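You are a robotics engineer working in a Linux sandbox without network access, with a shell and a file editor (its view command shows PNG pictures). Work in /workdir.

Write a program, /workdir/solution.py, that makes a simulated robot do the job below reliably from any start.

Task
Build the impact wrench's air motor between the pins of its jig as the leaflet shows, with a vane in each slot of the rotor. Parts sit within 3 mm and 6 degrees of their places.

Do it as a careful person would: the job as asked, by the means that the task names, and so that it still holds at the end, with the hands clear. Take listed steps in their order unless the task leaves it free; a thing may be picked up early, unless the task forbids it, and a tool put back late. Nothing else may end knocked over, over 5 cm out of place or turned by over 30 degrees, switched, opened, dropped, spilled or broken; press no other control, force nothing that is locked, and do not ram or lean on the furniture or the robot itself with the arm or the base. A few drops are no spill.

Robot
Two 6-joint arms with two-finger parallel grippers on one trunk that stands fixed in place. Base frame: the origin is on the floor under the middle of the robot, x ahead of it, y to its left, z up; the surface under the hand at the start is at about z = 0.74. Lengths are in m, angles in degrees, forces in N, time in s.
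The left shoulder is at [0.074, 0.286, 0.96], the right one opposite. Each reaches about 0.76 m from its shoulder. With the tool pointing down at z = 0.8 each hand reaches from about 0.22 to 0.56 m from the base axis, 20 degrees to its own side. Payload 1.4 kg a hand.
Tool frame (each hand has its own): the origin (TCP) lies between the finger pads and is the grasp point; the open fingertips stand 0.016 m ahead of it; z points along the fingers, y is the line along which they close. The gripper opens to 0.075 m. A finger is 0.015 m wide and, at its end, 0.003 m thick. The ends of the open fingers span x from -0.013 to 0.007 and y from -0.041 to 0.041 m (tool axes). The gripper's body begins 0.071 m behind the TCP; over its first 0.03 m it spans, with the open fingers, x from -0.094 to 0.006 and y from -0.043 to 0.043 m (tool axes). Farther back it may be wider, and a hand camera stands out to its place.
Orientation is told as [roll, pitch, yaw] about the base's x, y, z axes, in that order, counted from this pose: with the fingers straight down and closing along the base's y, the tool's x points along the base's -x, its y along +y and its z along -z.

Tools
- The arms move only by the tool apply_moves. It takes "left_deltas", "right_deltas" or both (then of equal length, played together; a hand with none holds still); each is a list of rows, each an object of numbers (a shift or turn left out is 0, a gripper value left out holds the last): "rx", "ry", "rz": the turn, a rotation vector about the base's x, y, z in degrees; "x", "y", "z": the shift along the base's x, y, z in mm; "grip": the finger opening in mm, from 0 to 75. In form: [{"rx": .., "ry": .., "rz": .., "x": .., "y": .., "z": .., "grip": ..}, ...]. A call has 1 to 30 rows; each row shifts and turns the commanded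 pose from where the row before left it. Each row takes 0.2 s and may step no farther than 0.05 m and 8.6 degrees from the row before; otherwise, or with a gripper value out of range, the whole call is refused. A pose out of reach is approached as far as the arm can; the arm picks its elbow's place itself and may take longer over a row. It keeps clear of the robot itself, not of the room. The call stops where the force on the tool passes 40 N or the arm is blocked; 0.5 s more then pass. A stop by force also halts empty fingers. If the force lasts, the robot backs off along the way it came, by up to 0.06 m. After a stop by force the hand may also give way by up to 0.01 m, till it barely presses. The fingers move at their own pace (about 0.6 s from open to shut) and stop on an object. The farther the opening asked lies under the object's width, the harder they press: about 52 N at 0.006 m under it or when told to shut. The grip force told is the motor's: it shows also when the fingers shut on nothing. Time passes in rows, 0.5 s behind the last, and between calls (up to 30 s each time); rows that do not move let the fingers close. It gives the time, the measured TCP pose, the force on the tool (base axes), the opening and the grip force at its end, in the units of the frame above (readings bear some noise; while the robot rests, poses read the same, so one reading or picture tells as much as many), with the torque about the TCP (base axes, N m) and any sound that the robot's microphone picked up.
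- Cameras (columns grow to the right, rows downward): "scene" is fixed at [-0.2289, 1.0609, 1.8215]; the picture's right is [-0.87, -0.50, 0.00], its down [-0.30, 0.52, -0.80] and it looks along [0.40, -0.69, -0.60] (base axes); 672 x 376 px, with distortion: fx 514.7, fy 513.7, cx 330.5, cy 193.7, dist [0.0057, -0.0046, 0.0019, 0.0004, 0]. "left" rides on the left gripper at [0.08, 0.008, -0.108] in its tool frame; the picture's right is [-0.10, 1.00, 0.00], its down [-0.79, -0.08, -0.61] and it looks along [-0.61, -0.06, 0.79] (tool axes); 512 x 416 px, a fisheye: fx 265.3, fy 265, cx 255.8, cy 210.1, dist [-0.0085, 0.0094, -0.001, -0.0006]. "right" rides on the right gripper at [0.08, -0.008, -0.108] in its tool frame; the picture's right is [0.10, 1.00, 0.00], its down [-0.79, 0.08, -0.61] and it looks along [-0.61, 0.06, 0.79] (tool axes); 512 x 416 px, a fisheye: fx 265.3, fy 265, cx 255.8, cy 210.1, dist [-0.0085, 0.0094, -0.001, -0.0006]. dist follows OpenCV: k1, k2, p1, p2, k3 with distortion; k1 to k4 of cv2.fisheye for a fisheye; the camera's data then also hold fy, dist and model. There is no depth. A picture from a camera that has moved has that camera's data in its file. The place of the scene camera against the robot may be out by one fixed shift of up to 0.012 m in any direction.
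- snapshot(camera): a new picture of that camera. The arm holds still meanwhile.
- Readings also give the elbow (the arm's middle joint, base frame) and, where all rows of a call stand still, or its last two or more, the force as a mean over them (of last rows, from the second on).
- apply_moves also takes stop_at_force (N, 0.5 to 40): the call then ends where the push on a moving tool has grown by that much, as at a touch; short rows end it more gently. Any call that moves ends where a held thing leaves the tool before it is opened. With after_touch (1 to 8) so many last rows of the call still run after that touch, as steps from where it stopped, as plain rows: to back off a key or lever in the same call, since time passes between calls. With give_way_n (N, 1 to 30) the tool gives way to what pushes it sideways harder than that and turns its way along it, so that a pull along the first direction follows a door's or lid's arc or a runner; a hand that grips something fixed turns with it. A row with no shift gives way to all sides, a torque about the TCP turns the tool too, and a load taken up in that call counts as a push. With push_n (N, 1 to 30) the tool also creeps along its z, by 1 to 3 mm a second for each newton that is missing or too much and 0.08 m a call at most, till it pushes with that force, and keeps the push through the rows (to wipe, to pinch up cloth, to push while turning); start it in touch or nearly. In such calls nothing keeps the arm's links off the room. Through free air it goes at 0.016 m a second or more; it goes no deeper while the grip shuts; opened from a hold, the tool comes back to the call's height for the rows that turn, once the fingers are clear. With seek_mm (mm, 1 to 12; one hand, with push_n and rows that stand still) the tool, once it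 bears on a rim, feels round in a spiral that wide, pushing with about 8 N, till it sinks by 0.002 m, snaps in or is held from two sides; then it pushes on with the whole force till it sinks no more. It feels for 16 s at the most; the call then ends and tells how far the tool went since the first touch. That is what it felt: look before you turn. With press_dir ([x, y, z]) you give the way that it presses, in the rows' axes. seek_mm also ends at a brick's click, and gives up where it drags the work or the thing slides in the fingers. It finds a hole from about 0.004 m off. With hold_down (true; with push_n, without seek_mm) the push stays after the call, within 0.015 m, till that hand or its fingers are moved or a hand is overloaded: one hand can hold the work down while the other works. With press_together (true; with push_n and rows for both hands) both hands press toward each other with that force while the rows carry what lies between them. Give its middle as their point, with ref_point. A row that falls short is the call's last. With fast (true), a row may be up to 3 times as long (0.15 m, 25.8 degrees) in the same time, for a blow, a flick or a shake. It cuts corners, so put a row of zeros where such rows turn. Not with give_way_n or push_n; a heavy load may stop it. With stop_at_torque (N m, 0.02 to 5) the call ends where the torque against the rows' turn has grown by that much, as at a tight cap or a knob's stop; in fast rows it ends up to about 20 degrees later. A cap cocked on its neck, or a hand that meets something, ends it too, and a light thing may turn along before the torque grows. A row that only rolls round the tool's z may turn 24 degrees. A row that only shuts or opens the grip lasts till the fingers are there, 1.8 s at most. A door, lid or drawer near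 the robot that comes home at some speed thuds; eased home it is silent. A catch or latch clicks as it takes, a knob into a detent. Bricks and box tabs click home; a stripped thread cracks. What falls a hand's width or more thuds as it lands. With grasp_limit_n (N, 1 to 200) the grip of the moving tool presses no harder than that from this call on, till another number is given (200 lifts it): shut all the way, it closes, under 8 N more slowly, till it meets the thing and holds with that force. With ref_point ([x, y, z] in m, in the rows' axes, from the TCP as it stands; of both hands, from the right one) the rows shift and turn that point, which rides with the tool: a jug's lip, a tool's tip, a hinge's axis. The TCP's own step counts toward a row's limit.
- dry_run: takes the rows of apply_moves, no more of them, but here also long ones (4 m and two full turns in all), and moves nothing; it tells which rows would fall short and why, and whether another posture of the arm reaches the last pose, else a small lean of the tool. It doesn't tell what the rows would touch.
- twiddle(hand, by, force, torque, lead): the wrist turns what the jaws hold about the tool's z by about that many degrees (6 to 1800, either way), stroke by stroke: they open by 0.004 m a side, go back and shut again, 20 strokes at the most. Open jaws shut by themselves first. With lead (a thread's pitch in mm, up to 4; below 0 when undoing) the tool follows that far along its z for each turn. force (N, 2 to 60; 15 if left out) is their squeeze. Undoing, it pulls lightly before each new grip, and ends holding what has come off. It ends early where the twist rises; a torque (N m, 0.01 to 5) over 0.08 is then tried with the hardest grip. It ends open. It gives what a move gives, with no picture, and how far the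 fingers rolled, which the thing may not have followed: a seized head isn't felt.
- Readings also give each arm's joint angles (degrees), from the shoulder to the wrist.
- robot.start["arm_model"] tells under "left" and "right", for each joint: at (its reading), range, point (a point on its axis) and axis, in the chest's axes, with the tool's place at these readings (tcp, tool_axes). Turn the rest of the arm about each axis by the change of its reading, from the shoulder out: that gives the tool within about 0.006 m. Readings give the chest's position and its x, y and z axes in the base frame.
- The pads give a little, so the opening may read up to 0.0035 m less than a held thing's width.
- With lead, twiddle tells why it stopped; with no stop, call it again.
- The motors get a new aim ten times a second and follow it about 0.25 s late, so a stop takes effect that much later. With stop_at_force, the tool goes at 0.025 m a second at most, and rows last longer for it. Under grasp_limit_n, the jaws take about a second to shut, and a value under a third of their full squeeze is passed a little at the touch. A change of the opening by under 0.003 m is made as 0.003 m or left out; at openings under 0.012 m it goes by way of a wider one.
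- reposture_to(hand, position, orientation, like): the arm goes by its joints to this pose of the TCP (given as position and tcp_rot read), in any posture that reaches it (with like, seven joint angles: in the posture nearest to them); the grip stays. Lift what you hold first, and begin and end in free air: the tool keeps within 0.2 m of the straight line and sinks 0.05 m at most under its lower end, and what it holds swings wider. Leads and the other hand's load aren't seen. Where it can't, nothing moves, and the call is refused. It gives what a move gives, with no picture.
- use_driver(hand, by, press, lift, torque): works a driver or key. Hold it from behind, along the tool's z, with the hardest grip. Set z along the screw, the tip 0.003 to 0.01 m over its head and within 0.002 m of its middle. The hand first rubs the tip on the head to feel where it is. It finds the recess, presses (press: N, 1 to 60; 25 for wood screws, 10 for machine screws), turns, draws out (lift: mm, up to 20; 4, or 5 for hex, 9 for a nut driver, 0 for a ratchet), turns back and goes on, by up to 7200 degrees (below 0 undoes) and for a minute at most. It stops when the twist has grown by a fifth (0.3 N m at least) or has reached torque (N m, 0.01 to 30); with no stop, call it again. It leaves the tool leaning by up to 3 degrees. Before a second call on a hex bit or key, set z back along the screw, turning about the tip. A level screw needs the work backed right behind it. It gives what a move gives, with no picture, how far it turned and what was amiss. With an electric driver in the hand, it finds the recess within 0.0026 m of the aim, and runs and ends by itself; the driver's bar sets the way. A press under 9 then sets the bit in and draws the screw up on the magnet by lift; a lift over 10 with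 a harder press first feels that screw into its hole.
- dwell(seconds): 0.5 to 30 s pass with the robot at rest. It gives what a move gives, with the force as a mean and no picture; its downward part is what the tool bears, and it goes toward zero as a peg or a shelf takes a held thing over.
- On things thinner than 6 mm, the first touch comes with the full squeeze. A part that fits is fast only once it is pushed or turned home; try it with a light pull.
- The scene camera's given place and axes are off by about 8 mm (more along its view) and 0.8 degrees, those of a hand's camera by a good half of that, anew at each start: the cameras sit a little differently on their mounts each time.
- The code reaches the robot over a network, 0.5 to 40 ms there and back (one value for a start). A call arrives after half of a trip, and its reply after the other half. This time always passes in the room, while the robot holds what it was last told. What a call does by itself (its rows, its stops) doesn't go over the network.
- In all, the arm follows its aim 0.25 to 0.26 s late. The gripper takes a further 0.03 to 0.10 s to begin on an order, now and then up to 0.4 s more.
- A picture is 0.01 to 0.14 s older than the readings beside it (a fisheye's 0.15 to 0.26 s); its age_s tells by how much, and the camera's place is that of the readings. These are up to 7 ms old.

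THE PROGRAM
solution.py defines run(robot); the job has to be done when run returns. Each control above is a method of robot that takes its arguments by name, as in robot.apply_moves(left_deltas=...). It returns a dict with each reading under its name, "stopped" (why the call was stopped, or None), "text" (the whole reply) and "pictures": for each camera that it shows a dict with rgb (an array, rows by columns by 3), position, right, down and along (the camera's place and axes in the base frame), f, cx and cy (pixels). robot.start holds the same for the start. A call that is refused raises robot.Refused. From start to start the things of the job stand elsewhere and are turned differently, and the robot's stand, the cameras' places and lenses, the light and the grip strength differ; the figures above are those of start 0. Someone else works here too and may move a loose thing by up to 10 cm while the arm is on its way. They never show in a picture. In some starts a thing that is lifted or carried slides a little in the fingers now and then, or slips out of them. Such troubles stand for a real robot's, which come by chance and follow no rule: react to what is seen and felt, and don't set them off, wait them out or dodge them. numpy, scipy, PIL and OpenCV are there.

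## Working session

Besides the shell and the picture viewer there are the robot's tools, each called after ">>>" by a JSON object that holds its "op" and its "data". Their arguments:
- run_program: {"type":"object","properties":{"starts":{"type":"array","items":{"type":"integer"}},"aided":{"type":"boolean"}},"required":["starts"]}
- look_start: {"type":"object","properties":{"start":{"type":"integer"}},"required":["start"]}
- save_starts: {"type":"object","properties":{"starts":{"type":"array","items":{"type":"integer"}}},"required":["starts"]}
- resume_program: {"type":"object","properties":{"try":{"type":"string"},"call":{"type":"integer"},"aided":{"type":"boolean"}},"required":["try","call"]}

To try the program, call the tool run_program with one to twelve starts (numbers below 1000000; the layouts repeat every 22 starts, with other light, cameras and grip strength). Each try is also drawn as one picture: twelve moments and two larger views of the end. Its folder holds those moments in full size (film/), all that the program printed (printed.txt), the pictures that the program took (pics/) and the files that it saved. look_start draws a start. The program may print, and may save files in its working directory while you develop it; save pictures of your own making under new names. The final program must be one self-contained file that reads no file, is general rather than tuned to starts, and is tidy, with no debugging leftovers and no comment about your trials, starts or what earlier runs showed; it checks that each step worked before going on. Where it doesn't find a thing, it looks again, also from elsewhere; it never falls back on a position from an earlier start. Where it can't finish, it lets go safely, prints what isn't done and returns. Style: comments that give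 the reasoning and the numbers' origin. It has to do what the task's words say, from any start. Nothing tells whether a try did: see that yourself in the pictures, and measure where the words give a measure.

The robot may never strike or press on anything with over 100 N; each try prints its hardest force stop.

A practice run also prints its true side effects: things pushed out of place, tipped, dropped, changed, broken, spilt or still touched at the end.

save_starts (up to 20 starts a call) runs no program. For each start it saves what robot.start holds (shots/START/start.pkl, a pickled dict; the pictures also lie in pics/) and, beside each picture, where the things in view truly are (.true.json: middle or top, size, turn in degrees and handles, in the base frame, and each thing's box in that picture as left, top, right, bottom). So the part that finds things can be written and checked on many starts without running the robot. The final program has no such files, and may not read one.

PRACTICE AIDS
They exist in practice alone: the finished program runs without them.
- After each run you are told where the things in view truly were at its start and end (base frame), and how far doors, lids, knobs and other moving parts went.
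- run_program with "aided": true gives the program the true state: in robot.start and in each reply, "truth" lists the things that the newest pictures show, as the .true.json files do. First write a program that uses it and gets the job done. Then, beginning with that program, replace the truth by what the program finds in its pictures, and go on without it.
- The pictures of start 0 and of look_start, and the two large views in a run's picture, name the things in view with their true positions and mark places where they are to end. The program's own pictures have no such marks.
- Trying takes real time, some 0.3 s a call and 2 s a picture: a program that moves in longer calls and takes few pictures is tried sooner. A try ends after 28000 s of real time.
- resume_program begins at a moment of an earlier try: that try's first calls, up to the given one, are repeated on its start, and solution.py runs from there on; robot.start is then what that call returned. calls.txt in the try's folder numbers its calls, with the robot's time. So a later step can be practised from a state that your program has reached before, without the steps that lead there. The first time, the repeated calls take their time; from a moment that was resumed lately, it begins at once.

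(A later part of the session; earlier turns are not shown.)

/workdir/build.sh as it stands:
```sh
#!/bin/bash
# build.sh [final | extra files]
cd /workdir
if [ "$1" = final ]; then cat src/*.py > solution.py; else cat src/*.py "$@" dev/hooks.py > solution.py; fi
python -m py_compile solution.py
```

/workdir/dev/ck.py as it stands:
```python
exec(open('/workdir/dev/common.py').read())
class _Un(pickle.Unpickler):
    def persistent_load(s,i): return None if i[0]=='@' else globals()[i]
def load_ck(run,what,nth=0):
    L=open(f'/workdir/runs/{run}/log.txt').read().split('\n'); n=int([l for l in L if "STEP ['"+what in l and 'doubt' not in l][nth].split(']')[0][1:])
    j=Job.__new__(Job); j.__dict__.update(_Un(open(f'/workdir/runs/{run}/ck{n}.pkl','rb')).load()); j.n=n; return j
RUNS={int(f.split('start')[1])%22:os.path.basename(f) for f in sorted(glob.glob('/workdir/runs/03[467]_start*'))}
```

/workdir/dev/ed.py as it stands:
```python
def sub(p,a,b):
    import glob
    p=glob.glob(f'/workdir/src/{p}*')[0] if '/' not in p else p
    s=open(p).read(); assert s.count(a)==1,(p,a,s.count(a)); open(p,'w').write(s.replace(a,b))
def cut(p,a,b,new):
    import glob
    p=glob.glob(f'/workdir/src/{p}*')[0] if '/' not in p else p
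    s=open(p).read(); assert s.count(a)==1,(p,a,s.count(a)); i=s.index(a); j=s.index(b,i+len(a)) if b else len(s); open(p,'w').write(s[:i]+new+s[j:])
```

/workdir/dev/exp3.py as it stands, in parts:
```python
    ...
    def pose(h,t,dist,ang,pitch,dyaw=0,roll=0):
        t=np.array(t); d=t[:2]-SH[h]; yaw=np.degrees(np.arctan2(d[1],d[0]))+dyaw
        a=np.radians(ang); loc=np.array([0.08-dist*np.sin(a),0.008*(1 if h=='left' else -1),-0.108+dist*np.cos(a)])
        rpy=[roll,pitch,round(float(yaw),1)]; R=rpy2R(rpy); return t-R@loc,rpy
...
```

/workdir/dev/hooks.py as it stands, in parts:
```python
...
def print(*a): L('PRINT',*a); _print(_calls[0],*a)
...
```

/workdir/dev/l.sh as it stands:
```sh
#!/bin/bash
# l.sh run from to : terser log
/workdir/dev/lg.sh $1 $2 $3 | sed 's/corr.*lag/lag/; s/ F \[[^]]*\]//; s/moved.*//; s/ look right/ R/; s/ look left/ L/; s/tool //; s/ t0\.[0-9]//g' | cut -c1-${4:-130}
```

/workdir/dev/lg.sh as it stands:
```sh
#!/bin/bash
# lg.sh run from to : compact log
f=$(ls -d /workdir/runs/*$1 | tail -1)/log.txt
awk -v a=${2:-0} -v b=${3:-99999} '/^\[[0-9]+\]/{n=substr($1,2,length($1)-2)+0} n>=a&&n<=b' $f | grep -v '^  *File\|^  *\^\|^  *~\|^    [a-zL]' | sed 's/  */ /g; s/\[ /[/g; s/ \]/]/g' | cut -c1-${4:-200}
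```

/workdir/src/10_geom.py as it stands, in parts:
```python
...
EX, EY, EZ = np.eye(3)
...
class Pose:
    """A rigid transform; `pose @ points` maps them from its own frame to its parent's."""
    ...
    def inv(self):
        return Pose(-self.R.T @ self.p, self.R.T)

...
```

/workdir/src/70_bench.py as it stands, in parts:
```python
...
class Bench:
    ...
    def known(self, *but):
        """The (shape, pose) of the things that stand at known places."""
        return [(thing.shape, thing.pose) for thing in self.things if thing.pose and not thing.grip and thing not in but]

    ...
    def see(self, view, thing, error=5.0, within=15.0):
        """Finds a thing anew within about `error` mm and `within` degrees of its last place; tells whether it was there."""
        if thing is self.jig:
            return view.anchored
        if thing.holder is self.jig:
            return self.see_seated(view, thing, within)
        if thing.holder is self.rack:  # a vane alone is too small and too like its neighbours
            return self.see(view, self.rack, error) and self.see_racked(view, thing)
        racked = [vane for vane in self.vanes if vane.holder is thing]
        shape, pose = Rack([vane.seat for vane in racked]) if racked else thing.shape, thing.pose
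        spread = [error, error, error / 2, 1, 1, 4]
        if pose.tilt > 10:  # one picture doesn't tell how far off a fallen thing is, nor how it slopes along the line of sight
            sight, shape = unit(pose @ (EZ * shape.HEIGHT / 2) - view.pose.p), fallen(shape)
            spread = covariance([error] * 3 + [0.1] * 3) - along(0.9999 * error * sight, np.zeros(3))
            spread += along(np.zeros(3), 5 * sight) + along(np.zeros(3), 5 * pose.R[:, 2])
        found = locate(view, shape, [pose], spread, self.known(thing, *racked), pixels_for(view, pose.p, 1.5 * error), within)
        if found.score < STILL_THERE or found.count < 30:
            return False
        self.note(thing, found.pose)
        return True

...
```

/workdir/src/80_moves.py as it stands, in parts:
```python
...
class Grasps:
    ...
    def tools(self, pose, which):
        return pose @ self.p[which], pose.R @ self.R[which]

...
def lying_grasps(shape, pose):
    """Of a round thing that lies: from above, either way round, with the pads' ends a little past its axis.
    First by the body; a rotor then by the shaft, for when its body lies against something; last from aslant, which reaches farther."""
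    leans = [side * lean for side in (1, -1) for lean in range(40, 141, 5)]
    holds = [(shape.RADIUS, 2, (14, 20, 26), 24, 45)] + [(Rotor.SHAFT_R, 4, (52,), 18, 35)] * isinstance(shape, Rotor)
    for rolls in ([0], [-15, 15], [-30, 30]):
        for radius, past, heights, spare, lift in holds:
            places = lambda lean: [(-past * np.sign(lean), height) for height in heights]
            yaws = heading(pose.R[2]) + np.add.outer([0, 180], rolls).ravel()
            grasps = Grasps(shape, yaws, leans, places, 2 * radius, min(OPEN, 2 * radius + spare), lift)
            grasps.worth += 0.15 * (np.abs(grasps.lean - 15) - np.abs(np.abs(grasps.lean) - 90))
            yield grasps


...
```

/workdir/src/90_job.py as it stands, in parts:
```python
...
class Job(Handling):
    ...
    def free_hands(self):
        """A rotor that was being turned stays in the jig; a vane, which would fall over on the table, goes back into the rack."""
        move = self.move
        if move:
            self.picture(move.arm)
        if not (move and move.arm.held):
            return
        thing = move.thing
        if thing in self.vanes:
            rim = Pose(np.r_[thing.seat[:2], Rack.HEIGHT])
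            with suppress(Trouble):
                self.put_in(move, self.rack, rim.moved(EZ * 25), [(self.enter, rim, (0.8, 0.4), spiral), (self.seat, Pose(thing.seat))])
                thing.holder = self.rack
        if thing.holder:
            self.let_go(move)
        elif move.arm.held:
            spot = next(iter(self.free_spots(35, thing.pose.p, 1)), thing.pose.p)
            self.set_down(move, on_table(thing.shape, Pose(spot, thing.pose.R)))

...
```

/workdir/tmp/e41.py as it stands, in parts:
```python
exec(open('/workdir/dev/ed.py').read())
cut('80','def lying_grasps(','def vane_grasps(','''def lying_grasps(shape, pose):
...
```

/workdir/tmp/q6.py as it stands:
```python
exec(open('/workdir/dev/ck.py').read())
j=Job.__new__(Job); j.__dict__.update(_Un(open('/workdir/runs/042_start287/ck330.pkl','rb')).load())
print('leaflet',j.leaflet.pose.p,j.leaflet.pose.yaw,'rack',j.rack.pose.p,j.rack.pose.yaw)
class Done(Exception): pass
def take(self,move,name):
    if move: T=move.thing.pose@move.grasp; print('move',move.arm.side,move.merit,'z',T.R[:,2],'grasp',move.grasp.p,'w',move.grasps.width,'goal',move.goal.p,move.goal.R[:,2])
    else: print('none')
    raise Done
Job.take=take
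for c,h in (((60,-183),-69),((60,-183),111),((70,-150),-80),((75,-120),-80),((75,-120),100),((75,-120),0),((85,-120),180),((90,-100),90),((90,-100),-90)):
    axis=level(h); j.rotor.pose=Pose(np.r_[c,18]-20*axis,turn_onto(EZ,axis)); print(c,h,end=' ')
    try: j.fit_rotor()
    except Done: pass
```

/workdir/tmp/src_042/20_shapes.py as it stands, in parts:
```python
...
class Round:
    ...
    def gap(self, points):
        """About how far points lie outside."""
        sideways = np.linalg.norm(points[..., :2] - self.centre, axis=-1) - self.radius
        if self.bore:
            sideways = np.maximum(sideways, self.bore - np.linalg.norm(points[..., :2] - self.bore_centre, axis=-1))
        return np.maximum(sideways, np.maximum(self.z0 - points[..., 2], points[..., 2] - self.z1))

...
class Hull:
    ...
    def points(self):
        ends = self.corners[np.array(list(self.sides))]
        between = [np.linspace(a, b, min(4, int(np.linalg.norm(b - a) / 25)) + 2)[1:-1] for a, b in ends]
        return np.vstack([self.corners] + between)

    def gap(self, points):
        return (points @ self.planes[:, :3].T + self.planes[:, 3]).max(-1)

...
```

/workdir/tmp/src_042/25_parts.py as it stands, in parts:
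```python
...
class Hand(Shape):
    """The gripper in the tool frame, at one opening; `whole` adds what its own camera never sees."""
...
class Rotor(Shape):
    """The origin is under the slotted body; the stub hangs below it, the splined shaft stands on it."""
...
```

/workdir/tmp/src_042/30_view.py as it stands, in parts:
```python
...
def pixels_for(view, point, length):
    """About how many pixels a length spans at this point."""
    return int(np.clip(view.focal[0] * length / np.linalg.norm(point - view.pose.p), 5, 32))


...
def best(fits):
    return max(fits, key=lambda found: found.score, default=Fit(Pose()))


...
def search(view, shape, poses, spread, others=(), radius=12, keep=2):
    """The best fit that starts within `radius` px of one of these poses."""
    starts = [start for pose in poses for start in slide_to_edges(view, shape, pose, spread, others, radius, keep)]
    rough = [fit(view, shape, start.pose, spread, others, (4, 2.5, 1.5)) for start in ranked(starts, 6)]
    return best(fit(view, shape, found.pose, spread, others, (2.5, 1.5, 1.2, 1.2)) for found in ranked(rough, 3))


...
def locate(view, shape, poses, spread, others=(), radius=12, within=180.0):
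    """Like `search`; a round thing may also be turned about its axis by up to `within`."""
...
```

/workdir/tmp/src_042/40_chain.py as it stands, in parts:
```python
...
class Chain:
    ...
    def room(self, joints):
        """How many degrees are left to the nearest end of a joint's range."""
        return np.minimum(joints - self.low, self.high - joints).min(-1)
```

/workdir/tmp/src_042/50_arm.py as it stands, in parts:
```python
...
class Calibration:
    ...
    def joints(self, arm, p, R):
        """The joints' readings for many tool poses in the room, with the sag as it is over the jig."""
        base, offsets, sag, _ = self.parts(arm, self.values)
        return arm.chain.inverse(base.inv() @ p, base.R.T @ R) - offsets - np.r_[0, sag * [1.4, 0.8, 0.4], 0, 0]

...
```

View /workdir/tmp/b.png

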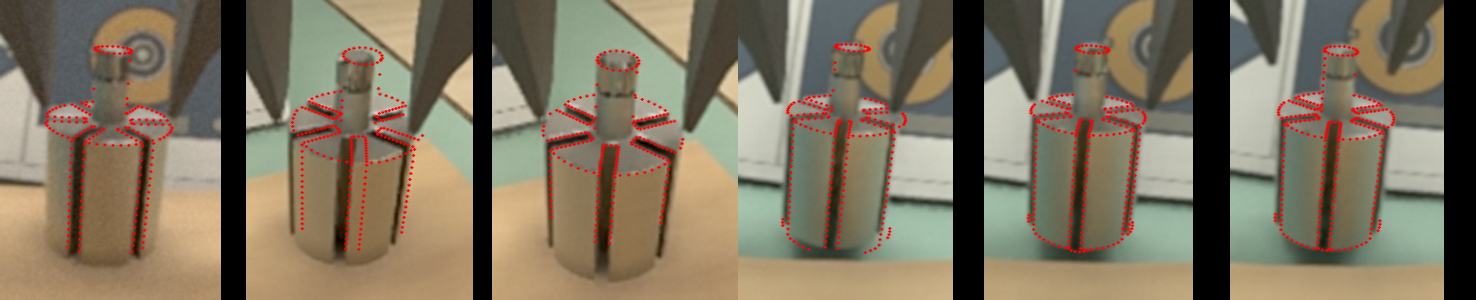

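View /workdir/tmp/a.png

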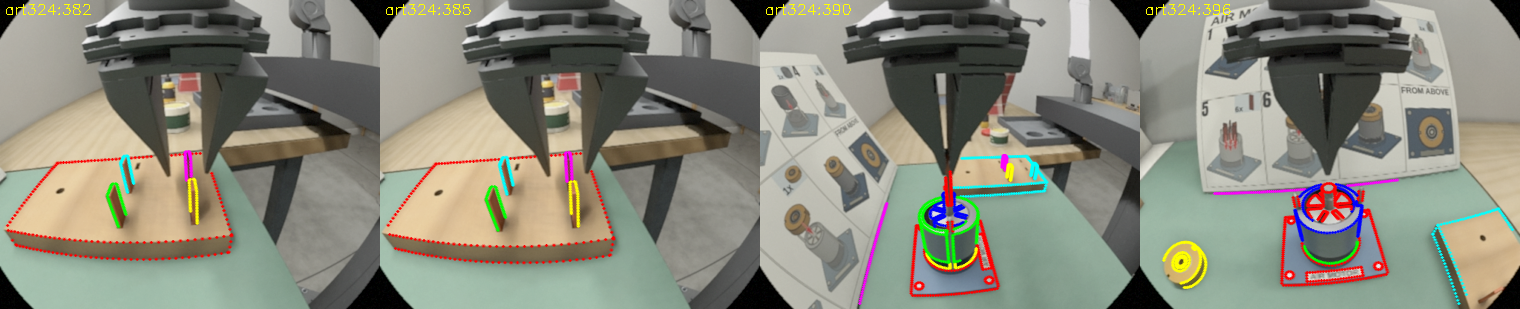

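```bash
cd /workdir && python - <<'E'
import pickle
T=pickle.load(open('runs/043_start324/truth.pkl','rb'))
for k in (385,390,392,396):
    print(k,[x for x in T.get(k,[]) if x[0] in('vane','rotor')])
E
sed -n '385,398p' runs/043_start324/calls.txt | cut -c1-260; python dev/show.py 043_start324 2 500 385,390 190,120,330,300 nomarks; grep -l "left the tool" runs/0*/log.txt | wc -l; grep -h -B3 "left the tool" runs/0[234]*/log.txt | grep -E "left the tool|shut at|plan" | cut -c1-100 | tail -40
```

```text
385 [('rotor', 501, 55, 793, -150, 0), ('vane', 350, -69, 764, -94, 0), ('vane', 395, -72, 764, -94, 0), ('vane', 348, -104, 764, -94, 0), ('vane', 393, -107, 764, -94, 0), ('vane', 490, 49, 788, -148, 0), ('vane', 512, 49, 788, -31, 0)]
390 [('rotor', 501, 55, 793, -150, 0), ('vane', 350, -69, 764, -94, 0), ('vane', 395, -72, 764, -94, 0), ('vane', 500, 72, 857, -89, 4), ('vane', 393, -107, 764, -94, 0), ('vane', 490, 49, 788, -148, 0), ('vane', 512, 49, 788, -31, 0)]
392 [('rotor', 501, 55, 793, -150, 0), ('vane', 350, -69, 764, -94, 0), ('vane', 395, -72, 764, -94, 0), ('vane', 500, 72, 857, -89, 4), ('vane', 393, -107, 764, -94, 0), ('vane', 490, 49, 788, -148, 0), ('vane', 512, 49, 788, -31, 0)]
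396 [('rotor', 501, 55, 793, -150, 0), ('vane', 350, -69, 764, -94, 0), ('vane', 395, -72, 764, -94, 0), ('vane', 336, -131, 759, 1, 90), ('vane', 393, -107, 764, -94, 0), ('vane', 490, 49, 788, -148, 0), ('vane', 512, 49, 788, -31, 0)]
385 537.2 s snapshot
386 538.7 s apply_moves
387 540.7 s apply_moves
388 544.4 s apply_moves
389 545.4 s dwell
390 545.4 s snapshot
391 546.7 s dwell
392 546.7 s snapshot
393 550.4 s apply_moves
394 555.8 s apply_moves
395 556.9 s dwell
396 556.9 s snapshot
397 561.0 s apply_moves
398 562.5 s apply_moves
11
[42] STOP/SOUND apply_moves stopped in row 8 (left hand): the held thing left the tool; the commande
[202] STOP/SOUND apply_moves stopped in row 9 (left hand): the held thing left the tool; the command
[411] STOP/SOUND apply_moves stopped in row 8 (left hand): the held thing left the tool; the command
[549] STOP/SOUND apply_moves stopped in row 10 (left hand): the held thing left the tool; the comman
[159] STOP/SOUND apply_moves stopped in row 16 (left hand): the held thing left the tool; the comman
[96] STOP/SOUND apply_moves stopped in row 8 (left hand): the held thing left the tool; the commande
[177] STOP/SOUND apply_moves stopped in row 7 (right hand): the held thing left the tool; the comman
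[52] STOP/SOUND apply_moves stopped in row 3 (left hand): the held thing left the tool; the commande
[129]   shut at 9.5
[131] STOP/SOUND apply_moves stopped in row 4 (right hand): the held thing left the tool; the comman
[37]   shut at 53.4
[38] STOP/SOUND apply_moves stopped in row 8 (right hand): the held thing left the tool; the command
[84]   shut at 53.6
[85] STOP/SOUND apply_moves stopped in row 7 (right hand): the held thing left the tool; the command
[146]   shut at 53.3
[147] STOP/SOUND apply_moves stopped in row 7 (right hand): the held thing left the tool; the comman
[75]   shut at 53.6
[77] STOP/SOUND apply_moves stopped in row 5 (left hand): the held thing left the tool; the commande
[393] STOP/SOUND apply_moves stopped in row 14 (left hand): the held thing left the tool; the comman
```

View /workdir/tmp/a.png

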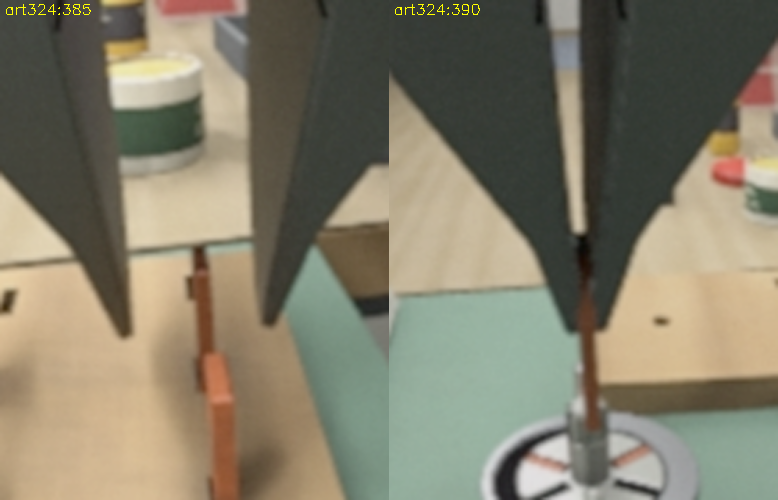

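```bash
cd /workdir && python dev/show.py 043_start326 3 500 572,578,581 ; cp tmp/a.png tmp/b.png; python dev/show.py 043_start326 3 500 578,581,585 190,100,330,220; python - <<'E'
import pickle
T=pickle.load(open('runs/043_start326/truth.pkl','rb'))
for k in (550,553,556,578,581,585,597,610):
    print(k,[x for x in T.get(k,[]) if x[0] in('vane','rack') and x[3]!=788])
E
dev/l.sh 043_start326 548 586 150 | grep -E "rack|held|shut"
```

```text
550 []
553 [('vane', 414, -78, 764, -110, 0), ('rack', 419, -117, 749, -110, 0)]
556 [('vane', 414, -78, 764, -110, 0), ('rack', 419, -117, 749, -110, 0)]
578 [('vane', 415, -77, 782, -110, 0), ('rack', 418, -117, 749, -110, 0)]
581 [('vane', 415, -78, 778, -110, 0), ('rack', 418, -117, 749, -110, 0)]
585 [('vane', 416, -82, 778, -109, 1), ('rack', 419, -117, 749, -110, 0)]
597 [('vane', 415, -77, 778, -109, 1), ('rack', 419, -117, 749, -110, 0)]
610 [('vane', 415, -81, 778, -109, 1), ('rack', 419, -117, 749, -110, 0)]
[553] see rack True 0.78/206 [-83.3 -122.2 0.6] y-109.8 
[556] see rack True 0.75/200 [-82.2 -121.6 0.5] y-109.6 
[559] see rack True 0.70/193 [-84. -123.1 0.1] y-109.8 
[562] see rack True 0.72/198 [-84.2 -122.9 0.2] y-109.8 
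[563] shut at 1.8
[567] L A [13.1 -10. 137.6] lag [-1.1 -0.2 -0.9] open 1.8 held [10.5 -8.6 94.5] y-30.9 t4.9
[572] L - [-87.7 -80.2 85.9] lag [0.8 3.1 -0.2] open 1.8 held [-87.5 -81.1 42.7] y-109.4
[575] L - [-90.3 -85.4 64.] lag [-1.1 1. -0.4] open 1.8 held [-90.7 -86.4 20.4] y-110.1
[575] see rack True 0.85/176 [-84.2 -122.9 0.5] y-110.2 
[578] L - [-87.1 -83.2 65.8] lag [-0.3 1.2 0.3] open 1.8 held [-87.4 -83.7 21.9] y-110.3
[578] see rack True 0.85/176 [-83.8 -123. 0.4] y-110.2 
[581] L - [-87.2 -83.8 60.6] lag [-0.2 1.1 5.6] open 1.8 held [-87.6 -84.5 16.7] y-110.2
[581] see rack True 0.85/175 [-84.4 -122.7 -1.] y-110.1 
[585] L - [-86.9 -87.3 60.4] lag [0.7 -2.8 7.] open 1.8 held [-87.3 -88.7 16.5] y-109.7
[585] see rack True 0.84/176 [-84.4 -122.7 -1.3] y-110.2 
```

View /workdir/tmp/b.png

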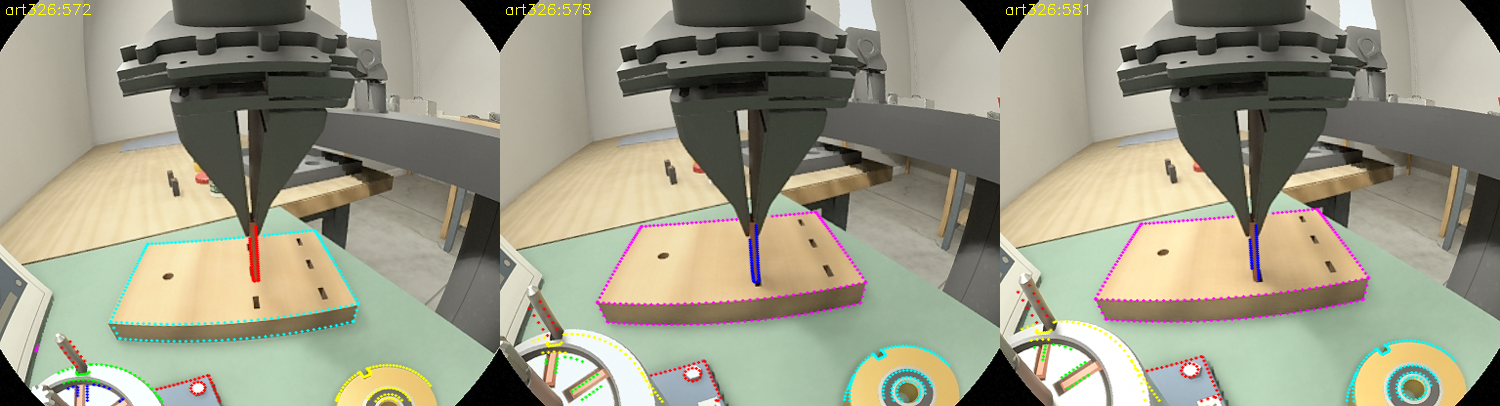

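```bash
cd /workdir && cat > tmp/e42.py <<'E'
exec(open('/workdir/dev/ed.py').read())
sub('90','(self.enter, rim, (0.8, 0.4), spiral), (self.seat, Pose(thing.seat))','(self.enter, rim, (0.6, 0.3), crosswise, lengthwise), (self.seat, Pose(thing.seat))')
sub('80','[(Rotor.SHAFT_R, 4, (52,), 18, 35)] * isinstance(shape, Rotor)','[(Rotor.SHAFT_R, 4, (52,), spare, 35) for spare in (22, 10)] * isinstance(shape, Rotor)')
sub('70','''        found = locate(view, shape, [pose], spread, self.known(thing, *racked), pixels_for(view, pose.p, 1.5 * error), within)
''','''        others, radius = self.known(thing, *racked), pixels_for(view, pose.p, 1.5 * error)
        found = locate(view, shape, [pose], spread, others, radius, within)
        if shape.SYMMETRY:  # the outline alone may slip where a face mirrors the dark hand
            found = best([found, search(view, shape, [pose], spread, others, radius, keep=4)])
''')
E
python tmp/e42.py; sed -n '/^def fallen/,/^def rests/p' src/60_find.py; sed -n '/^class Only/,/^class Hand/p' src/25_parts.py
sed -i 's/ck330.pkl/ck199.pkl/; s/042_start287/043_start287/; s/for c,h in (((60/for c,h in (((55,-148),-94),((55,-148),86),((60/' tmp/q6.py; python tmp/q6.py
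```

```text
def fallen(shape):
    """A fallen ring's faces mirror other things than an upright one's, so its outline may have edges of any kind."""
    if not isinstance(shape, Ring):
        return shape
    return Only(shape, lambda eye: np.c_[shape.outline(eye)[:, :6], np.full(len(shape.outline(eye)), ANY)])


def rests(shape, pose, known):
class Only(Shape):
    """A shape with some of its edges."""

    def __init__(self, shape, edges):
        self.solids, self.edges = shape.solids, edges


class Hand(Shape):
leaflet [103.26   0.    -0.  ] 0.277285371245037 rack [ -47.68 -162.02   -1.82] -80.12066599378299
(55, -148) -94 none
(55, -148) 86 none
(60, -183) -69 move right 80.1032187079542 z [ 0.33 -0.15 -0.93] grasp [-3.89  5.36 49.15] w 10.0 goal [-170.13 -102.27   17.74] [ 0.41  0.91 -0.  ]
(60, -183) 111 none
(70, -150) -80 move right 65.44795578402375 z [ 0.49  0.09 -0.87] grasp [-4.5   5.36 52.  ] w 10.0 goal [-148.45   62.13   18.  ] [ 0.42 -0.91 -0.  ]
(75, -120) -80 move right 65.44795578402375 z [ 0.49  0.09 -0.87] grasp [-4.5   5.36 52.  ] w 10.0 goal [-148.45   62.13   18.  ] [ 0.42 -0.91 -0.  ]
(75, -120) 100 none
(75, -120) 0 move right 96.98500796856558 z [ 0.57 -0.   -0.82] grasp [-7.01  0.    7.69] w 36.0 goal [-145.18  -63.32   17.65] [0.26 0.97 0.  ]
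(85, -120) 180 move right 44.1582656853263 z [ 0.64 -0.   -0.77] grasp [ 6.43 -0.   21.07] w 36.0 goal [-51.86 108.14  17.65] [-0.71 -0.71  0.  ]
(90, -100) 90 none
(90, -100) -90 move right 73.00086764972815 z [ 0.5   0.   -0.87] grasp [-3.5   6.06 52.  ] w 10.0 goal [-150.     61.32   17.65] [ 0.5  -0.87  0.  ]
```

```bash
cd /workdir && cat > tmp/q9.py <<'E'
exec(open('/workdir/dev/ck.py').read())
j=Job.__new__(Job); j.__dict__.update(_Un(open('/workdir/runs/043_start287/ck199.pkl','rb')).load())
pose=j.rotor.pose; print(pose.p,pose.R[:,2]); arm=j.arms[1]
for g in lying_grasps(Rotor(),pose):
    ok=g.worth>-np.inf; p,R=g.tools(pose,ok); room=np.min([arm.chain.room(j.calibration.joints(arm,p+EZ*l,R)) for l in (0,45)],axis=0); u=room>3
    if not u.any(): print(g.width,g.opening,'no reach'); continue
    h=Hand(g.opening,True); pts=h.points@R[u].transpose(0,2,1)+p[u][:,None]
    gaps={s.NAME:np.minimum(s.gap(q.inv()@pts).min(1),h.gap(((q@s.points)-p[u][:,None])@R[u]).min(1)) for s,q in j.known(j.rotor) if s.NAME in('rack','leaflet','jig')}; gaps['table']=pts[...,2].min(1)
    k=np.min(list(gaps.values()),axis=0).argmax()
    print(g.width,g.opening,u.sum(),'z',R[u][k][:,2],{n:round(v[k],1) for n,v in gaps.items()})
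E
python tmp/q9.py
```

```text
[  56.61 -128.59   16.87] [-0.06 -1.    0.01]
36.0 60.0 no reach
10.0 32.0 no reach
10.0 20.0 no reach
36.0 60.0 56 z [ 0.26 -0.03 -0.97] {'jig': np.float64(28.7), 'leaflet': np.float64(21.8), 'rack': np.float64(-3.8), 'table': np.float64(1.8)}
10.0 32.0 18 z [ 0.26  0.15 -0.95] {'jig': np.float64(66.5), 'leaflet': np.float64(33.0), 'rack': np.float64(-2.2), 'table': np.float64(3.0)}
10.0 20.0 18 z [ 0.24 -0.2  -0.95] {'jig': np.float64(28.7), 'leaflet': np.float64(36.7), 'rack': np.float64(0.2), 'table': np.float64(4.4)}
36.0 60.0 74 z [ 0.5   0.13 -0.85] {'jig': np.float64(37.8), 'leaflet': np.float64(26.6), 'rack': np.float64(-6.0), 'table': np.float64(-6.2)}
10.0 32.0 19 z [ 0.46 -0.3  -0.83] {'jig': np.float64(7.7), 'leaflet': np.float64(33.9), 'rack': np.float64(-4.5), 'table': np.float64(-1.0)}
10.0 20.0 18 z [ 0.4   0.68 -0.62] {'jig': np.float64(100.0), 'leaflet': np.float64(36.2), 'rack': np.float64(-1.1), 'table': np.float64(0.7)}
```

```bash
cd /workdir && cat > tmp/e43.py <<'E'
exec(open('/workdir/dev/ed.py').read())
sub('80','''    holds = [(shape.RADIUS, 2, (14, 20, 26), 24, 45)] + [(Rotor.SHAFT_R, 4, (52,), spare, 35) for spare in (22, 10)] * isinstance(shape, Rotor)
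''','''    holds = [(shape.RADIUS, 2, (14, 20, 26), 24, 45)]
    if isinstance(shape, Rotor):
        holds += [(Rotor.SHAFT_R, 5, (52,), 24, 35), (Rotor.SHAFT_R, 1, (52,), 9, 35)]
''')
E
python tmp/e43.py; python tmp/q6.py; ./build.sh
```

```text
leaflet [103.26   0.    -0.  ] 0.277285371245037 rack [ -47.68 -162.02   -1.82] -80.12066599378299
(55, -148) -94 none
(55, -148) 86 move right 99.21354733592416 z [ 0.5   0.22 -0.84] grasp [-5.38 -7.98 49.15] w 10.0 goal [-87.4  -29.95  17.86] [ 0.07  1.   -0.  ]
(60, -183) -69 move right 79.34934378369921 z [ 0.33 -0.15 -0.93] grasp [-3.31  4.55 49.15] w 10.0 goal [-170.13 -102.27   17.74] [ 0.41  0.91 -0.  ]
(60, -183) 111 none
(70, -150) -80 move right 93.90934946643526 z [ 0.34  0.57 -0.75] grasp [-5.48  6.53 57.5 ] w 10.0 goal [-59.16 112.79  18.  ] [-0.34 -0.94 -0.  ]
(75, -120) -80 move right 89.2683546270001 z [ 0.34  0.57 -0.75] grasp [-5.48  6.53 57.5 ] w 10.0 goal [-59.16 112.79  18.  ] [-0.34 -0.94 -0.  ]
(75, -120) 100 none
(75, -120) 0 move right 96.98500796856558 z [ 0.57 -0.   -0.82] grasp [-7.01  0.    7.69] w 36.0 goal [-145.18  -63.32   17.65] [0.26 0.97 0.  ]
(85, -120) 180 move right 44.1582656853263 z [ 0.64 -0.   -0.77] grasp [ 6.43 -0.   21.07] w 36.0 goal [-51.86 108.14  17.65] [-0.71 -0.71  0.  ]
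(90, -100) 90 none
(90, -100) -90 move right 82.85201437501891 z [ 0.43  0.5  -0.75] grasp [-4.26  7.38 57.5 ] w 10.0 goal [-56.   111.32  17.65] [-0.5  -0.87  0.  ]
```

>>> {"op": "run_program", "data": {"starts": [287,332,333,334,338,339,341,342], "aided": true}}

```text
start 287: the program ran to its end; ended at 697 s after 521 calls; force stops 0; side effects: none; picture: runs/044_start287/film.png
truly, at the start (base frame, m): black end plate middle [0.428, 0.088, 0.746], turned 80.0 degrees; motor cylinder middle [0.523, 0.197, 0.76], turned 137.0 degrees; slotted rotor middle [0.617, -0.073, 0.776], turned 3.0 degrees; bronze end plate middle [0.435, 0.272, 0.746], turned -178.0 degrees; fibre vane middle [0.436, -0.084, 0.764], turned -79.0 degrees; fibre vane middle [0.48, -0.076, 0.764], turned -79.0 degrees; fibre vane middle [0.443, -0.118, 0.764], turned -79.0 degrees; fibre vane middle [0.487, -0.11, 0.764], turned -79.0 degrees; fibre vane middle [0.449, -0.153, 0.764], turned -79.0 degrees; fibre vane middle [0.493, -0.144, 0.764], turned -79.0 degrees; chisel grease pot middle [0.396, -0.287, 0.76], turned -90.0 degrees; care kit tray middle [0.231, -0.382, 0.752], turned -90.0 degrees; vane rack middle [0.505, -0.107, 0.749], turned -79.0 degrees; red pot lid middle [0.398, -0.377, 0.745], turned 90.0 degrees; spare motor brush middle [0.471, -0.327, 0.754], turned -90.0 degrees; spare motor brush middle [0.471, -0.387, 0.754], turned -90.0 degrees
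truly, at the end (base frame, m): black end plate middle [0.551, 0.055, 0.762], turned 90.0 degrees; motor cylinder middle [0.551, 0.055, 0.788], turned -90.0 degrees; slotted rotor middle [0.551, 0.055, 0.793], turned -151.0 degrees; bronze end plate middle [0.551, 0.055, 0.814], turned 90.0 degrees; care kit tray middle [0.231, -0.382, 0.752], turned -90.0 degrees; small oil bottle middle [0.396, -0.457, 0.783], turned -90.0 degrees; red pot lid middle [0.398, -0.377, 0.745], turned 90.0 degrees; steel planet gear middle [0.416, 0.404, 0.746], turned -90.0 degrees; chisel grease pot middle [0.396, -0.287, 0.76], turned -90.0 degrees; spare motor brush middle [0.471, -0.387, 0.754], turned -90.0 degrees; spare motor brush middle [0.471, -0.327, 0.754], turned -90.0 degrees; small ball bearing middle [0.471, 0.455, 0.744], turned -90.0 degrees; knurled nut middle [0.526, 0.49, 0.749], turned 90.0 degrees; motor pinion middle [0.596, 0.398, 0.772], turned -90.0 degrees; black planet carrier middle [0.596, 0.462, 0.773], turned -90.0 degrees; shaft rack middle [0.596, 0.47, 0.753], turned -90.0 degrees
521 the air motor is built

start 332: the program ran to its end; ended at 615 s after 461 calls; force stops 0; side effects: none; picture: runs/044_start332/film.png
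truly, at the start (base frame, m): black end plate middle [0.356, 0.16, 0.746], turned 86.0 degrees; motor cylinder middle [0.493, 0.244, 0.76], turned -131.0 degrees; slotted rotor middle [0.475, -0.111, 0.783], turned -91.0 degrees; bronze end plate middle [0.36, 0.012, 0.746], turned -54.0 degrees; fibre vane middle [0.365, -0.075, 0.764], turned -91.0 degrees; fibre vane middle [0.41, -0.075, 0.764], turned -91.0 degrees; fibre vane middle [0.364, -0.11, 0.764], turned -91.0 degrees; fibre vane middle [0.409, -0.11, 0.764], turned -91.0 degrees; fibre vane middle [0.364, -0.145, 0.764], turned -91.0 degrees; fibre vane middle [0.409, -0.145, 0.764], turned -91.0 degrees; vane rack middle [0.427, -0.11, 0.749], turned -91.0 degrees; chisel grease pot middle [0.346, -0.287, 0.76], turned -90.0 degrees; spare motor brush middle [0.421, -0.327, 0.754], turned -90.0 degrees; care kit tray middle [0.181, -0.382, 0.752], turned -90.0 degrees; red pot lid middle [0.348, -0.378, 0.745], turned 90.0 degrees; steel planet gear middle [0.366, 0.404, 0.746], turned -90.0 degrees
truly, at the end (base frame, m): black end plate middle [0.501, 0.055, 0.762], turned 90.0 degrees; motor cylinder middle [0.501, 0.055, 0.788], turned -90.0 degrees; slotted rotor middle [0.501, 0.055, 0.793], turned -31.0 degrees; bronze end plate middle [0.501, 0.055, 0.814], turned -91.0 degrees; small oil bottle middle [0.346, -0.457, 0.783], turned -90.0 degrees; red pot lid middle [0.348, -0.378, 0.745], turned 90.0 degrees; care kit tray middle [0.181, -0.382, 0.752], turned -90.0 degrees; steel planet gear middle [0.366, 0.404, 0.746], turned -90.0 degrees; chisel grease pot middle [0.346, -0.287, 0.76], turned -90.0 degrees; spare motor brush middle [0.421, -0.387, 0.754], turned -90.0 degrees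; spare motor brush middle [0.421, -0.327, 0.754], turned -90.0 degrees; knurled nut middle [0.476, 0.49, 0.749], turned 90.0 degrees; motor pinion middle [0.546, 0.398, 0.772], turned -90.0 degrees; black planet carrier middle [0.546, 0.462, 0.773], turned -90.0 degrees; shaft rack middle [0.546, 0.47, 0.753], turned -90.0 degrees; output carrier middle [0.546, 0.538, 0.774], turned -90.0 degrees
461 the air motor is built

start 333: the program ran to its end; ended at 979 s after 650 calls; force stops 0; side effects: none; picture: runs/044_start333/film.png
truly, at the start (base frame, m): black end plate middle [0.362, 0.206, 0.746], turned 124.0 degrees; motor cylinder middle [0.395, 0.04, 0.76], turned -20.0 degrees; slotted rotor middle [0.467, -0.163, 0.783], turned -101.0 degrees; bronze end plate middle [0.488, 0.123, 0.746], turned 51.0 degrees; fibre vane middle [0.364, -0.108, 0.764], turned -101.0 degrees; fibre vane middle [0.408, -0.116, 0.764], turned -101.0 degrees; fibre vane middle [0.358, -0.142, 0.764], turned -101.0 degrees; fibre vane middle [0.402, -0.151, 0.764], turned -101.0 degrees; fibre vane middle [0.351, -0.176, 0.764], turned -101.0 degrees; fibre vane middle [0.395, -0.185, 0.764], turned -101.0 degrees; vane rack middle [0.42, -0.154, 0.749], turned -101.0 degrees; chisel grease pot middle [0.346, -0.337, 0.76], turned -90.0 degrees; spare motor brush middle [0.421, -0.377, 0.754], turned -90.0 degrees; care kit tray middle [0.181, -0.432, 0.752], turned -90.0 degrees; red pot lid middle [0.348, -0.427, 0.745], turned 90.0 degrees; steel planet gear middle [0.366, 0.354, 0.746], turned -90.0 degrees
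truly, at the end (base frame, m): black end plate middle [0.501, 0.005, 0.762], turned 90.0 degrees; motor cylinder middle [0.501, 0.005, 0.788], turned -90.0 degrees; slotted rotor middle [0.501, 0.005, 0.793], turned -89.0 degrees; bronze end plate middle [0.488, 0.123, 0.746], turned 51.0 degrees; fibre vane middle [0.33, -0.289, 0.741], turned -12.0 degrees; care kit tray middle [0.181, -0.432, 0.752], turned -90.0 degrees; chisel grease pot middle [0.346, -0.337, 0.76], turned -90.0 degrees; small oil bottle middle [0.346, -0.507, 0.783], turned -90.0 degrees; red pot lid middle [0.348, -0.427, 0.745], turned 90.0 degrees; steel planet gear middle [0.366, 0.406, 0.746], turned -90.0 degrees; steel planet gear middle [0.366, 0.354, 0.746], turned -90.0 degrees; steel planet gear middle [0.366, 0.458, 0.746], turned -90.0 degrees; spare motor brush middle [0.421, -0.377, 0.754], turned -90.0 degrees; spare motor brush middle [0.421, -0.437, 0.754], turned -90.0 degrees; small ball bearing middle [0.421, 0.405, 0.744], turned -90.0 degrees; bronze planet gear middle [0.421, 0.453, 0.745], turned -90.0 degrees
65 the cylinder is not where it was; looking again
208 the vane has slipped from the fingers; looking again
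458 a vane is not to be found; looking again
493 a vane is not to be found; looking again
519 a vane is not to be found; looking again
545 a vane is not to be found; looking again
571 a vane is not to be found; looking again
597 a vane is not to be found; looking again
623 a vane is not to be found; looking again
649 a vane is not to be found; looking again
650 not done: vane, bronze end plate

start 334: the program ran to its end; ended at 602 s after 429 calls; force stops 0; side effects: none; picture: runs/044_start334/film.png
truly, at the start (base frame, m): black end plate middle [0.374, 0.203, 0.746], turned 17.0 degrees; motor cylinder middle [0.401, 0.053, 0.76], turned 63.0 degrees; slotted rotor middle [0.532, -0.167, 0.783], turned -103.0 degrees; bronze end plate middle [0.518, 0.14, 0.746], turned 116.0 degrees; fibre vane middle [0.432, -0.107, 0.764], turned -103.0 degrees; fibre vane middle [0.476, -0.117, 0.764], turned -103.0 degrees; fibre vane middle [0.424, -0.141, 0.764], turned -103.0 degrees; fibre vane middle [0.468, -0.151, 0.764], turned -103.0 degrees; fibre vane middle [0.416, -0.175, 0.764], turned -103.0 degrees; fibre vane middle [0.46, -0.185, 0.764], turned -103.0 degrees; small oil bottle middle [0.346, -0.507, 0.783], turned -90.0 degrees; care kit tray middle [0.181, -0.432, 0.752], turned -90.0 degrees; red pot lid middle [0.348, -0.427, 0.745], turned 90.0 degrees; chisel grease pot middle [0.346, -0.337, 0.76], turned -90.0 degrees; spare motor brush middle [0.421, -0.437, 0.754], turned -90.0 degrees; spare motor brush middle [0.421, -0.377, 0.754], turned -90.0 degrees
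truly, at the end (base frame, m): black end plate middle [0.501, 0.006, 0.762], turned -90.0 degrees; motor cylinder middle [0.501, 0.005, 0.788], turned -90.0 degrees; slotted rotor middle [0.501, 0.005, 0.793], turned -88.0 degrees; bronze end plate middle [0.501, 0.005, 0.814], turned 90.0 degrees; chisel grease pot middle [0.346, -0.337, 0.76], turned -90.0 degrees; care kit tray middle [0.181, -0.432, 0.752], turned -90.0 degrees; small oil bottle middle [0.346, -0.507, 0.783], turned -90.0 degrees; red pot lid middle [0.348, -0.427, 0.745], turned 90.0 degrees; steel planet gear middle [0.366, 0.406, 0.746], turned -90.0 degrees; steel planet gear middle [0.366, 0.354, 0.746], turned -90.0 degrees; steel planet gear middle [0.366, 0.458, 0.746], turned -90.0 degrees; steel planet gear middle [0.366, 0.51, 0.746], turned -90.0 degrees; spare motor brush middle [0.421, -0.377, 0.754], turned -90.0 degrees; spare motor brush middle [0.421, -0.437, 0.754], turned -90.0 degrees; small ball bearing middle [0.421, 0.405, 0.744], turned -90.0 degrees; bronze planet gear middle [0.421, 0.453, 0.745], turned -90.0 degrees
429 the air motor is built

start 338: the program ran to its end; ended at 822 s after 555 calls; force stops 0; side effects: none; picture: runs/044_start338/film.png
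truly, at the start (base frame, m): black end plate middle [0.489, 0.314, 0.746], turned 33.0 degrees; motor cylinder middle [0.365, 0.066, 0.76], turned 154.0 degrees; slotted rotor middle [0.457, -0.091, 0.783], turned -90.0 degrees; bronze end plate middle [0.485, 0.202, 0.746], turned -103.0 degrees; fibre vane middle [0.345, -0.057, 0.764], turned -90.0 degrees; fibre vane middle [0.39, -0.056, 0.764], turned -90.0 degrees; fibre vane middle [0.346, -0.092, 0.764], turned -90.0 degrees; fibre vane middle [0.391, -0.091, 0.764], turned -90.0 degrees; fibre vane middle [0.346, -0.127, 0.764], turned -90.0 degrees; fibre vane middle [0.391, -0.126, 0.764], turned -90.0 degrees; vane rack middle [0.409, -0.091, 0.749], turned -90.0 degrees; chisel grease pot middle [0.346, -0.287, 0.76], turned -90.0 degrees; spare motor brush middle [0.421, -0.327, 0.754], turned -90.0 degrees; steel planet gear middle [0.366, 0.404, 0.746], turned -90.0 degrees; care kit tray middle [0.181, -0.382, 0.752], turned -90.0 degrees; red pot lid middle [0.348, -0.378, 0.745], turned 90.0 degrees
truly, at the end (base frame, m): black end plate middle [0.501, 0.055, 0.762], turned -90.0 degrees; motor cylinder middle [0.501, 0.055, 0.788], turned -90.0 degrees; slotted rotor middle [0.501, 0.055, 0.793], turned -29.0 degrees; bronze end plate middle [0.501, 0.055, 0.814], turned 90.0 degrees; small oil bottle middle [0.346, -0.457, 0.783], turned -90.0 degrees; red pot lid middle [0.348, -0.378, 0.745], turned 90.0 degrees; care kit tray middle [0.181, -0.382, 0.752], turned -90.0 degrees; steel planet gear middle [0.366, 0.404, 0.746], turned -90.0 degrees; chisel grease pot middle [0.346, -0.287, 0.76], turned -90.0 degrees; spare motor brush middle [0.421, -0.387, 0.754], turned -90.0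 degrees; spare motor brush middle [0.421, -0.327, 0.754], turned -90.0 degrees; knurled nut middle [0.476, 0.49, 0.749], turned 90.0 degrees; motor pinion middle [0.546, 0.398, 0.772], turned -90.0 degrees; black planet carrier middle [0.546, 0.462, 0.773], turned -90.0 degrees; shaft rack middle [0.546, 0.47, 0.753], turned -90.0 degrees; output carrier middle [0.546, 0.538, 0.774], turned -90.0 degrees
70 the cylinder has slipped from the fingers; looking again
157 the rotor has slipped from the fingers; looking again
555 the air motor is built

start 339: the program ran to its end; ended at 684 s after 495 calls; force stops 0; side effects: none; picture: runs/044_start339/film.png
truly, at the start (base frame, m): black end plate middle [0.387, 0.239, 0.746], turned -80.0 degrees; motor cylinder middle [0.516, 0.159, 0.76], turned 85.0 degrees; slotted rotor middle [0.565, -0.124, 0.776], turned 24.0 degrees; bronze end plate middle [0.35, -0.019, 0.746], turned -115.0 degrees; fibre vane middle [0.363, -0.13, 0.764], turned -92.0 degrees; fibre vane middle [0.408, -0.131, 0.764], turned -92.0 degrees; fibre vane middle [0.362, -0.165, 0.764], turned -92.0 degrees; fibre vane middle [0.407, -0.166, 0.764], turned -92.0 degrees; fibre vane middle [0.361, -0.2, 0.764], turned -92.0 degrees; fibre vane middle [0.406, -0.201, 0.764], turned -92.0 degrees; chisel grease pot middle [0.346, -0.337, 0.76], turned -90.0 degrees; vane rack middle [0.425, -0.167, 0.749], turned -92.0 degrees; spare motor brush middle [0.421, -0.377, 0.754], turned -90.0 degrees; red pot lid middle [0.348, -0.428, 0.745], turned 90.0 degrees; care kit tray middle [0.181, -0.432, 0.752], turned -90.0 degrees; spare motor brush middle [0.421, -0.437, 0.754], turned -90.0 degrees
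truly, at the end (base frame, m): black end plate middle [0.501, 0.005, 0.762], turned -90.0 degrees; motor cylinder middle [0.501, 0.005, 0.788], turned -90.0 degrees; slotted rotor middle [0.501, 0.005, 0.793], turned -90.0 degrees; bronze end plate middle [0.501, 0.005, 0.814], turned -90.0 degrees; care kit tray middle [0.181, -0.432, 0.752], turned -90.0 degrees; chisel grease pot middle [0.346, -0.337, 0.76], turned -90.0 degrees; small oil bottle middle [0.346, -0.507, 0.783], turned -90.0 degrees; red pot lid middle [0.348, -0.428, 0.745], turned 90.0 degrees; steel planet gear middle [0.366, 0.354, 0.746], turned -90.0 degrees; spare motor brush middle [0.421, -0.377, 0.754], turned -90.0 degrees; spare motor brush middle [0.421, -0.437, 0.754], turned -90.0 degrees; bronze planet gear middle [0.421, 0.557, 0.745], turned -90.0 degrees; black planet carrier middle [0.546, 0.412, 0.773], turned -90.0 degrees; output carrier middle [0.546, 0.488, 0.774], turned -90.0 degrees; motor pinion middle [0.546, 0.348, 0.772], turned -90.0 degrees; shaft rack middle [0.546, 0.42, 0.753], turned -90.0 degrees
495 the air motor is built

start 341: the program ran to its end; ended at 647 s after 462 calls; force stops 0; side effects: none; picture: runs/044_start341/film.png
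truly, at the start (base frame, m): black end plate middle [0.454, 0.152, 0.746], turned 142.0 degrees; motor cylinder middle [0.369, 0.045, 0.76], turned -17.0 degrees; slotted rotor middle [0.519, -0.123, 0.783], turned -90.0 degrees; bronze end plate middle [0.54, 0.167, 0.746], turned -84.0 degrees; fibre vane middle [0.408, -0.089, 0.764], turned -90.0 degrees; fibre vane middle [0.453, -0.089, 0.764], turned -90.0 degrees; fibre vane middle [0.408, -0.124, 0.764], turned -90.0 degrees; fibre vane middle [0.453, -0.124, 0.764], turned -90.0 degrees; fibre vane middle [0.408, -0.159, 0.764], turned -90.0 degrees; fibre vane middle [0.453, -0.159, 0.764], turned -90.0 degrees; steel planet gear middle [0.366, 0.458, 0.746], turned -90.0 degrees; steel planet gear middle [0.366, 0.406, 0.746], turned -90.0 degrees; steel planet gear middle [0.366, 0.51, 0.746], turned -90.0 degrees; steel planet gear middle [0.366, 0.354, 0.746], turned -90.0 degrees; bronze planet gear middle [0.421, 0.453, 0.745], turned -90.0 degrees; small ball bearing middle [0.421, 0.405, 0.744], turned -90.0 degrees
truly, at the end (base frame, m): black end plate middle [0.501, 0.005, 0.762], turned 90.0 degrees; motor cylinder middle [0.501, 0.005, 0.788], turned -90.0 degrees; slotted rotor middle [0.501, 0.005, 0.793], turned -29.0 degrees; bronze end plate middle [0.501, 0.005, 0.814], turned -91.0 degrees; care kit tray middle [0.181, -0.432, 0.752], turned -90.0 degrees; chisel grease pot middle [0.346, -0.337, 0.76], turned -90.0 degrees; small oil bottle middle [0.346, -0.507, 0.783], turned -90.0 degrees; red pot lid middle [0.348, -0.428, 0.745], turned 90.0 degrees; steel planet gear middle [0.366, 0.406, 0.746], turned -90.0 degrees; steel planet gear middle [0.366, 0.354, 0.746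], turned -90.0 degrees; steel planet gear middle [0.366, 0.458, 0.746], turned -90.0 degrees; spare motor brush middle [0.421, -0.377, 0.754], turned -90.0 degrees; spare motor brush middle [0.421, -0.437, 0.754], turned -90.0 degrees; steel planet gear middle [0.366, 0.51, 0.746], turned -90.0 degrees; small ball bearing middle [0.421, 0.405, 0.744], turned -90.0 degrees; bronze planet gear middle [0.421, 0.453, 0.745], turned -90.0 degrees
462 the air motor is built

start 342: the program ran to its end; ended at 791 s after 541 calls; force stops 0; side effects: none; picture: runs/044_start342/film.png
truly, at the start (base frame, m): black end plate middle [0.405, 0.151, 0.746], turned 41.0 degrees; motor cylinder middle [0.413, 0.292, 0.76], turned -39.0 degrees; slotted rotor middle [0.475, -0.12, 0.783], turned -95.0 degrees; bronze end plate middle [0.518, 0.222, 0.746], turned -81.0 degrees; fibre vane middle [0.367, -0.075, 0.764], turned -95.0 degrees; fibre vane middle [0.412, -0.079, 0.764], turned -95.0 degrees; fibre vane middle [0.364, -0.11, 0.764], turned -95.0 degrees; fibre vane middle [0.409, -0.114, 0.764], turned -95.0 degrees; fibre vane middle [0.361, -0.145, 0.764], turned -95.0 degrees; fibre vane middle [0.406, -0.149, 0.764], turned -95.0 degrees; chisel grease pot middle [0.346, -0.337, 0.76], turned -90.0 degrees; vane rack middle [0.427, -0.116, 0.749], turned -95.0 degrees; spare motor brush middle [0.421, -0.377, 0.754], turned -90.0 degrees; red pot lid middle [0.348, -0.428, 0.745], turned 90.0 degrees; spare motor brush middle [0.421, -0.437, 0.754], turned -90.0 degrees; care kit tray middle [0.181, -0.432, 0.752], turned -90.0 degrees
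truly, at the end (base frame, m): black end plate middle [0.501, 0.005, 0.762], turned 90.0 degrees; motor cylinder middle [0.501, 0.005, 0.788], turned -90.0 degrees; slotted rotor middle [0.501, 0.005, 0.793], turned -89.0 degrees; bronze end plate middle [0.501, 0.005, 0.814], turned -90.0 degrees; chisel grease pot middle [0.346, -0.337, 0.76], turned -90.0 degrees; care kit tray middle [0.181, -0.432, 0.752], turned -90.0 degrees; red pot lid middle [0.348, -0.428, 0.745], turned 90.0 degrees; small oil bottle middle [0.346, -0.507, 0.783], turned -90.0 degrees; steel planet gear middle [0.366, 0.406, 0.746], turned -90.0 degrees; steel planet gear middle [0.366, 0.354, 0.746], turned -90.0 degrees; spare motor brush middle [0.421, -0.377, 0.754], turned -90.0 degrees; spare motor brush middle [0.421, -0.437, 0.754], turned -90.0 degrees; small ball bearing middle [0.421, 0.405, 0.744], turned -90.0 degrees; bronze planet gear middle [0.421, 0.453, 0.745], turned -90.0 degrees; knurled nut middle [0.476, 0.44, 0.749], turned 90.0 degrees; black planet carrier middle [0.546, 0.412, 0.773], turned -90.0 degrees
454 the bronze end plate is not where it was; looking again
541 the air motor is built
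```

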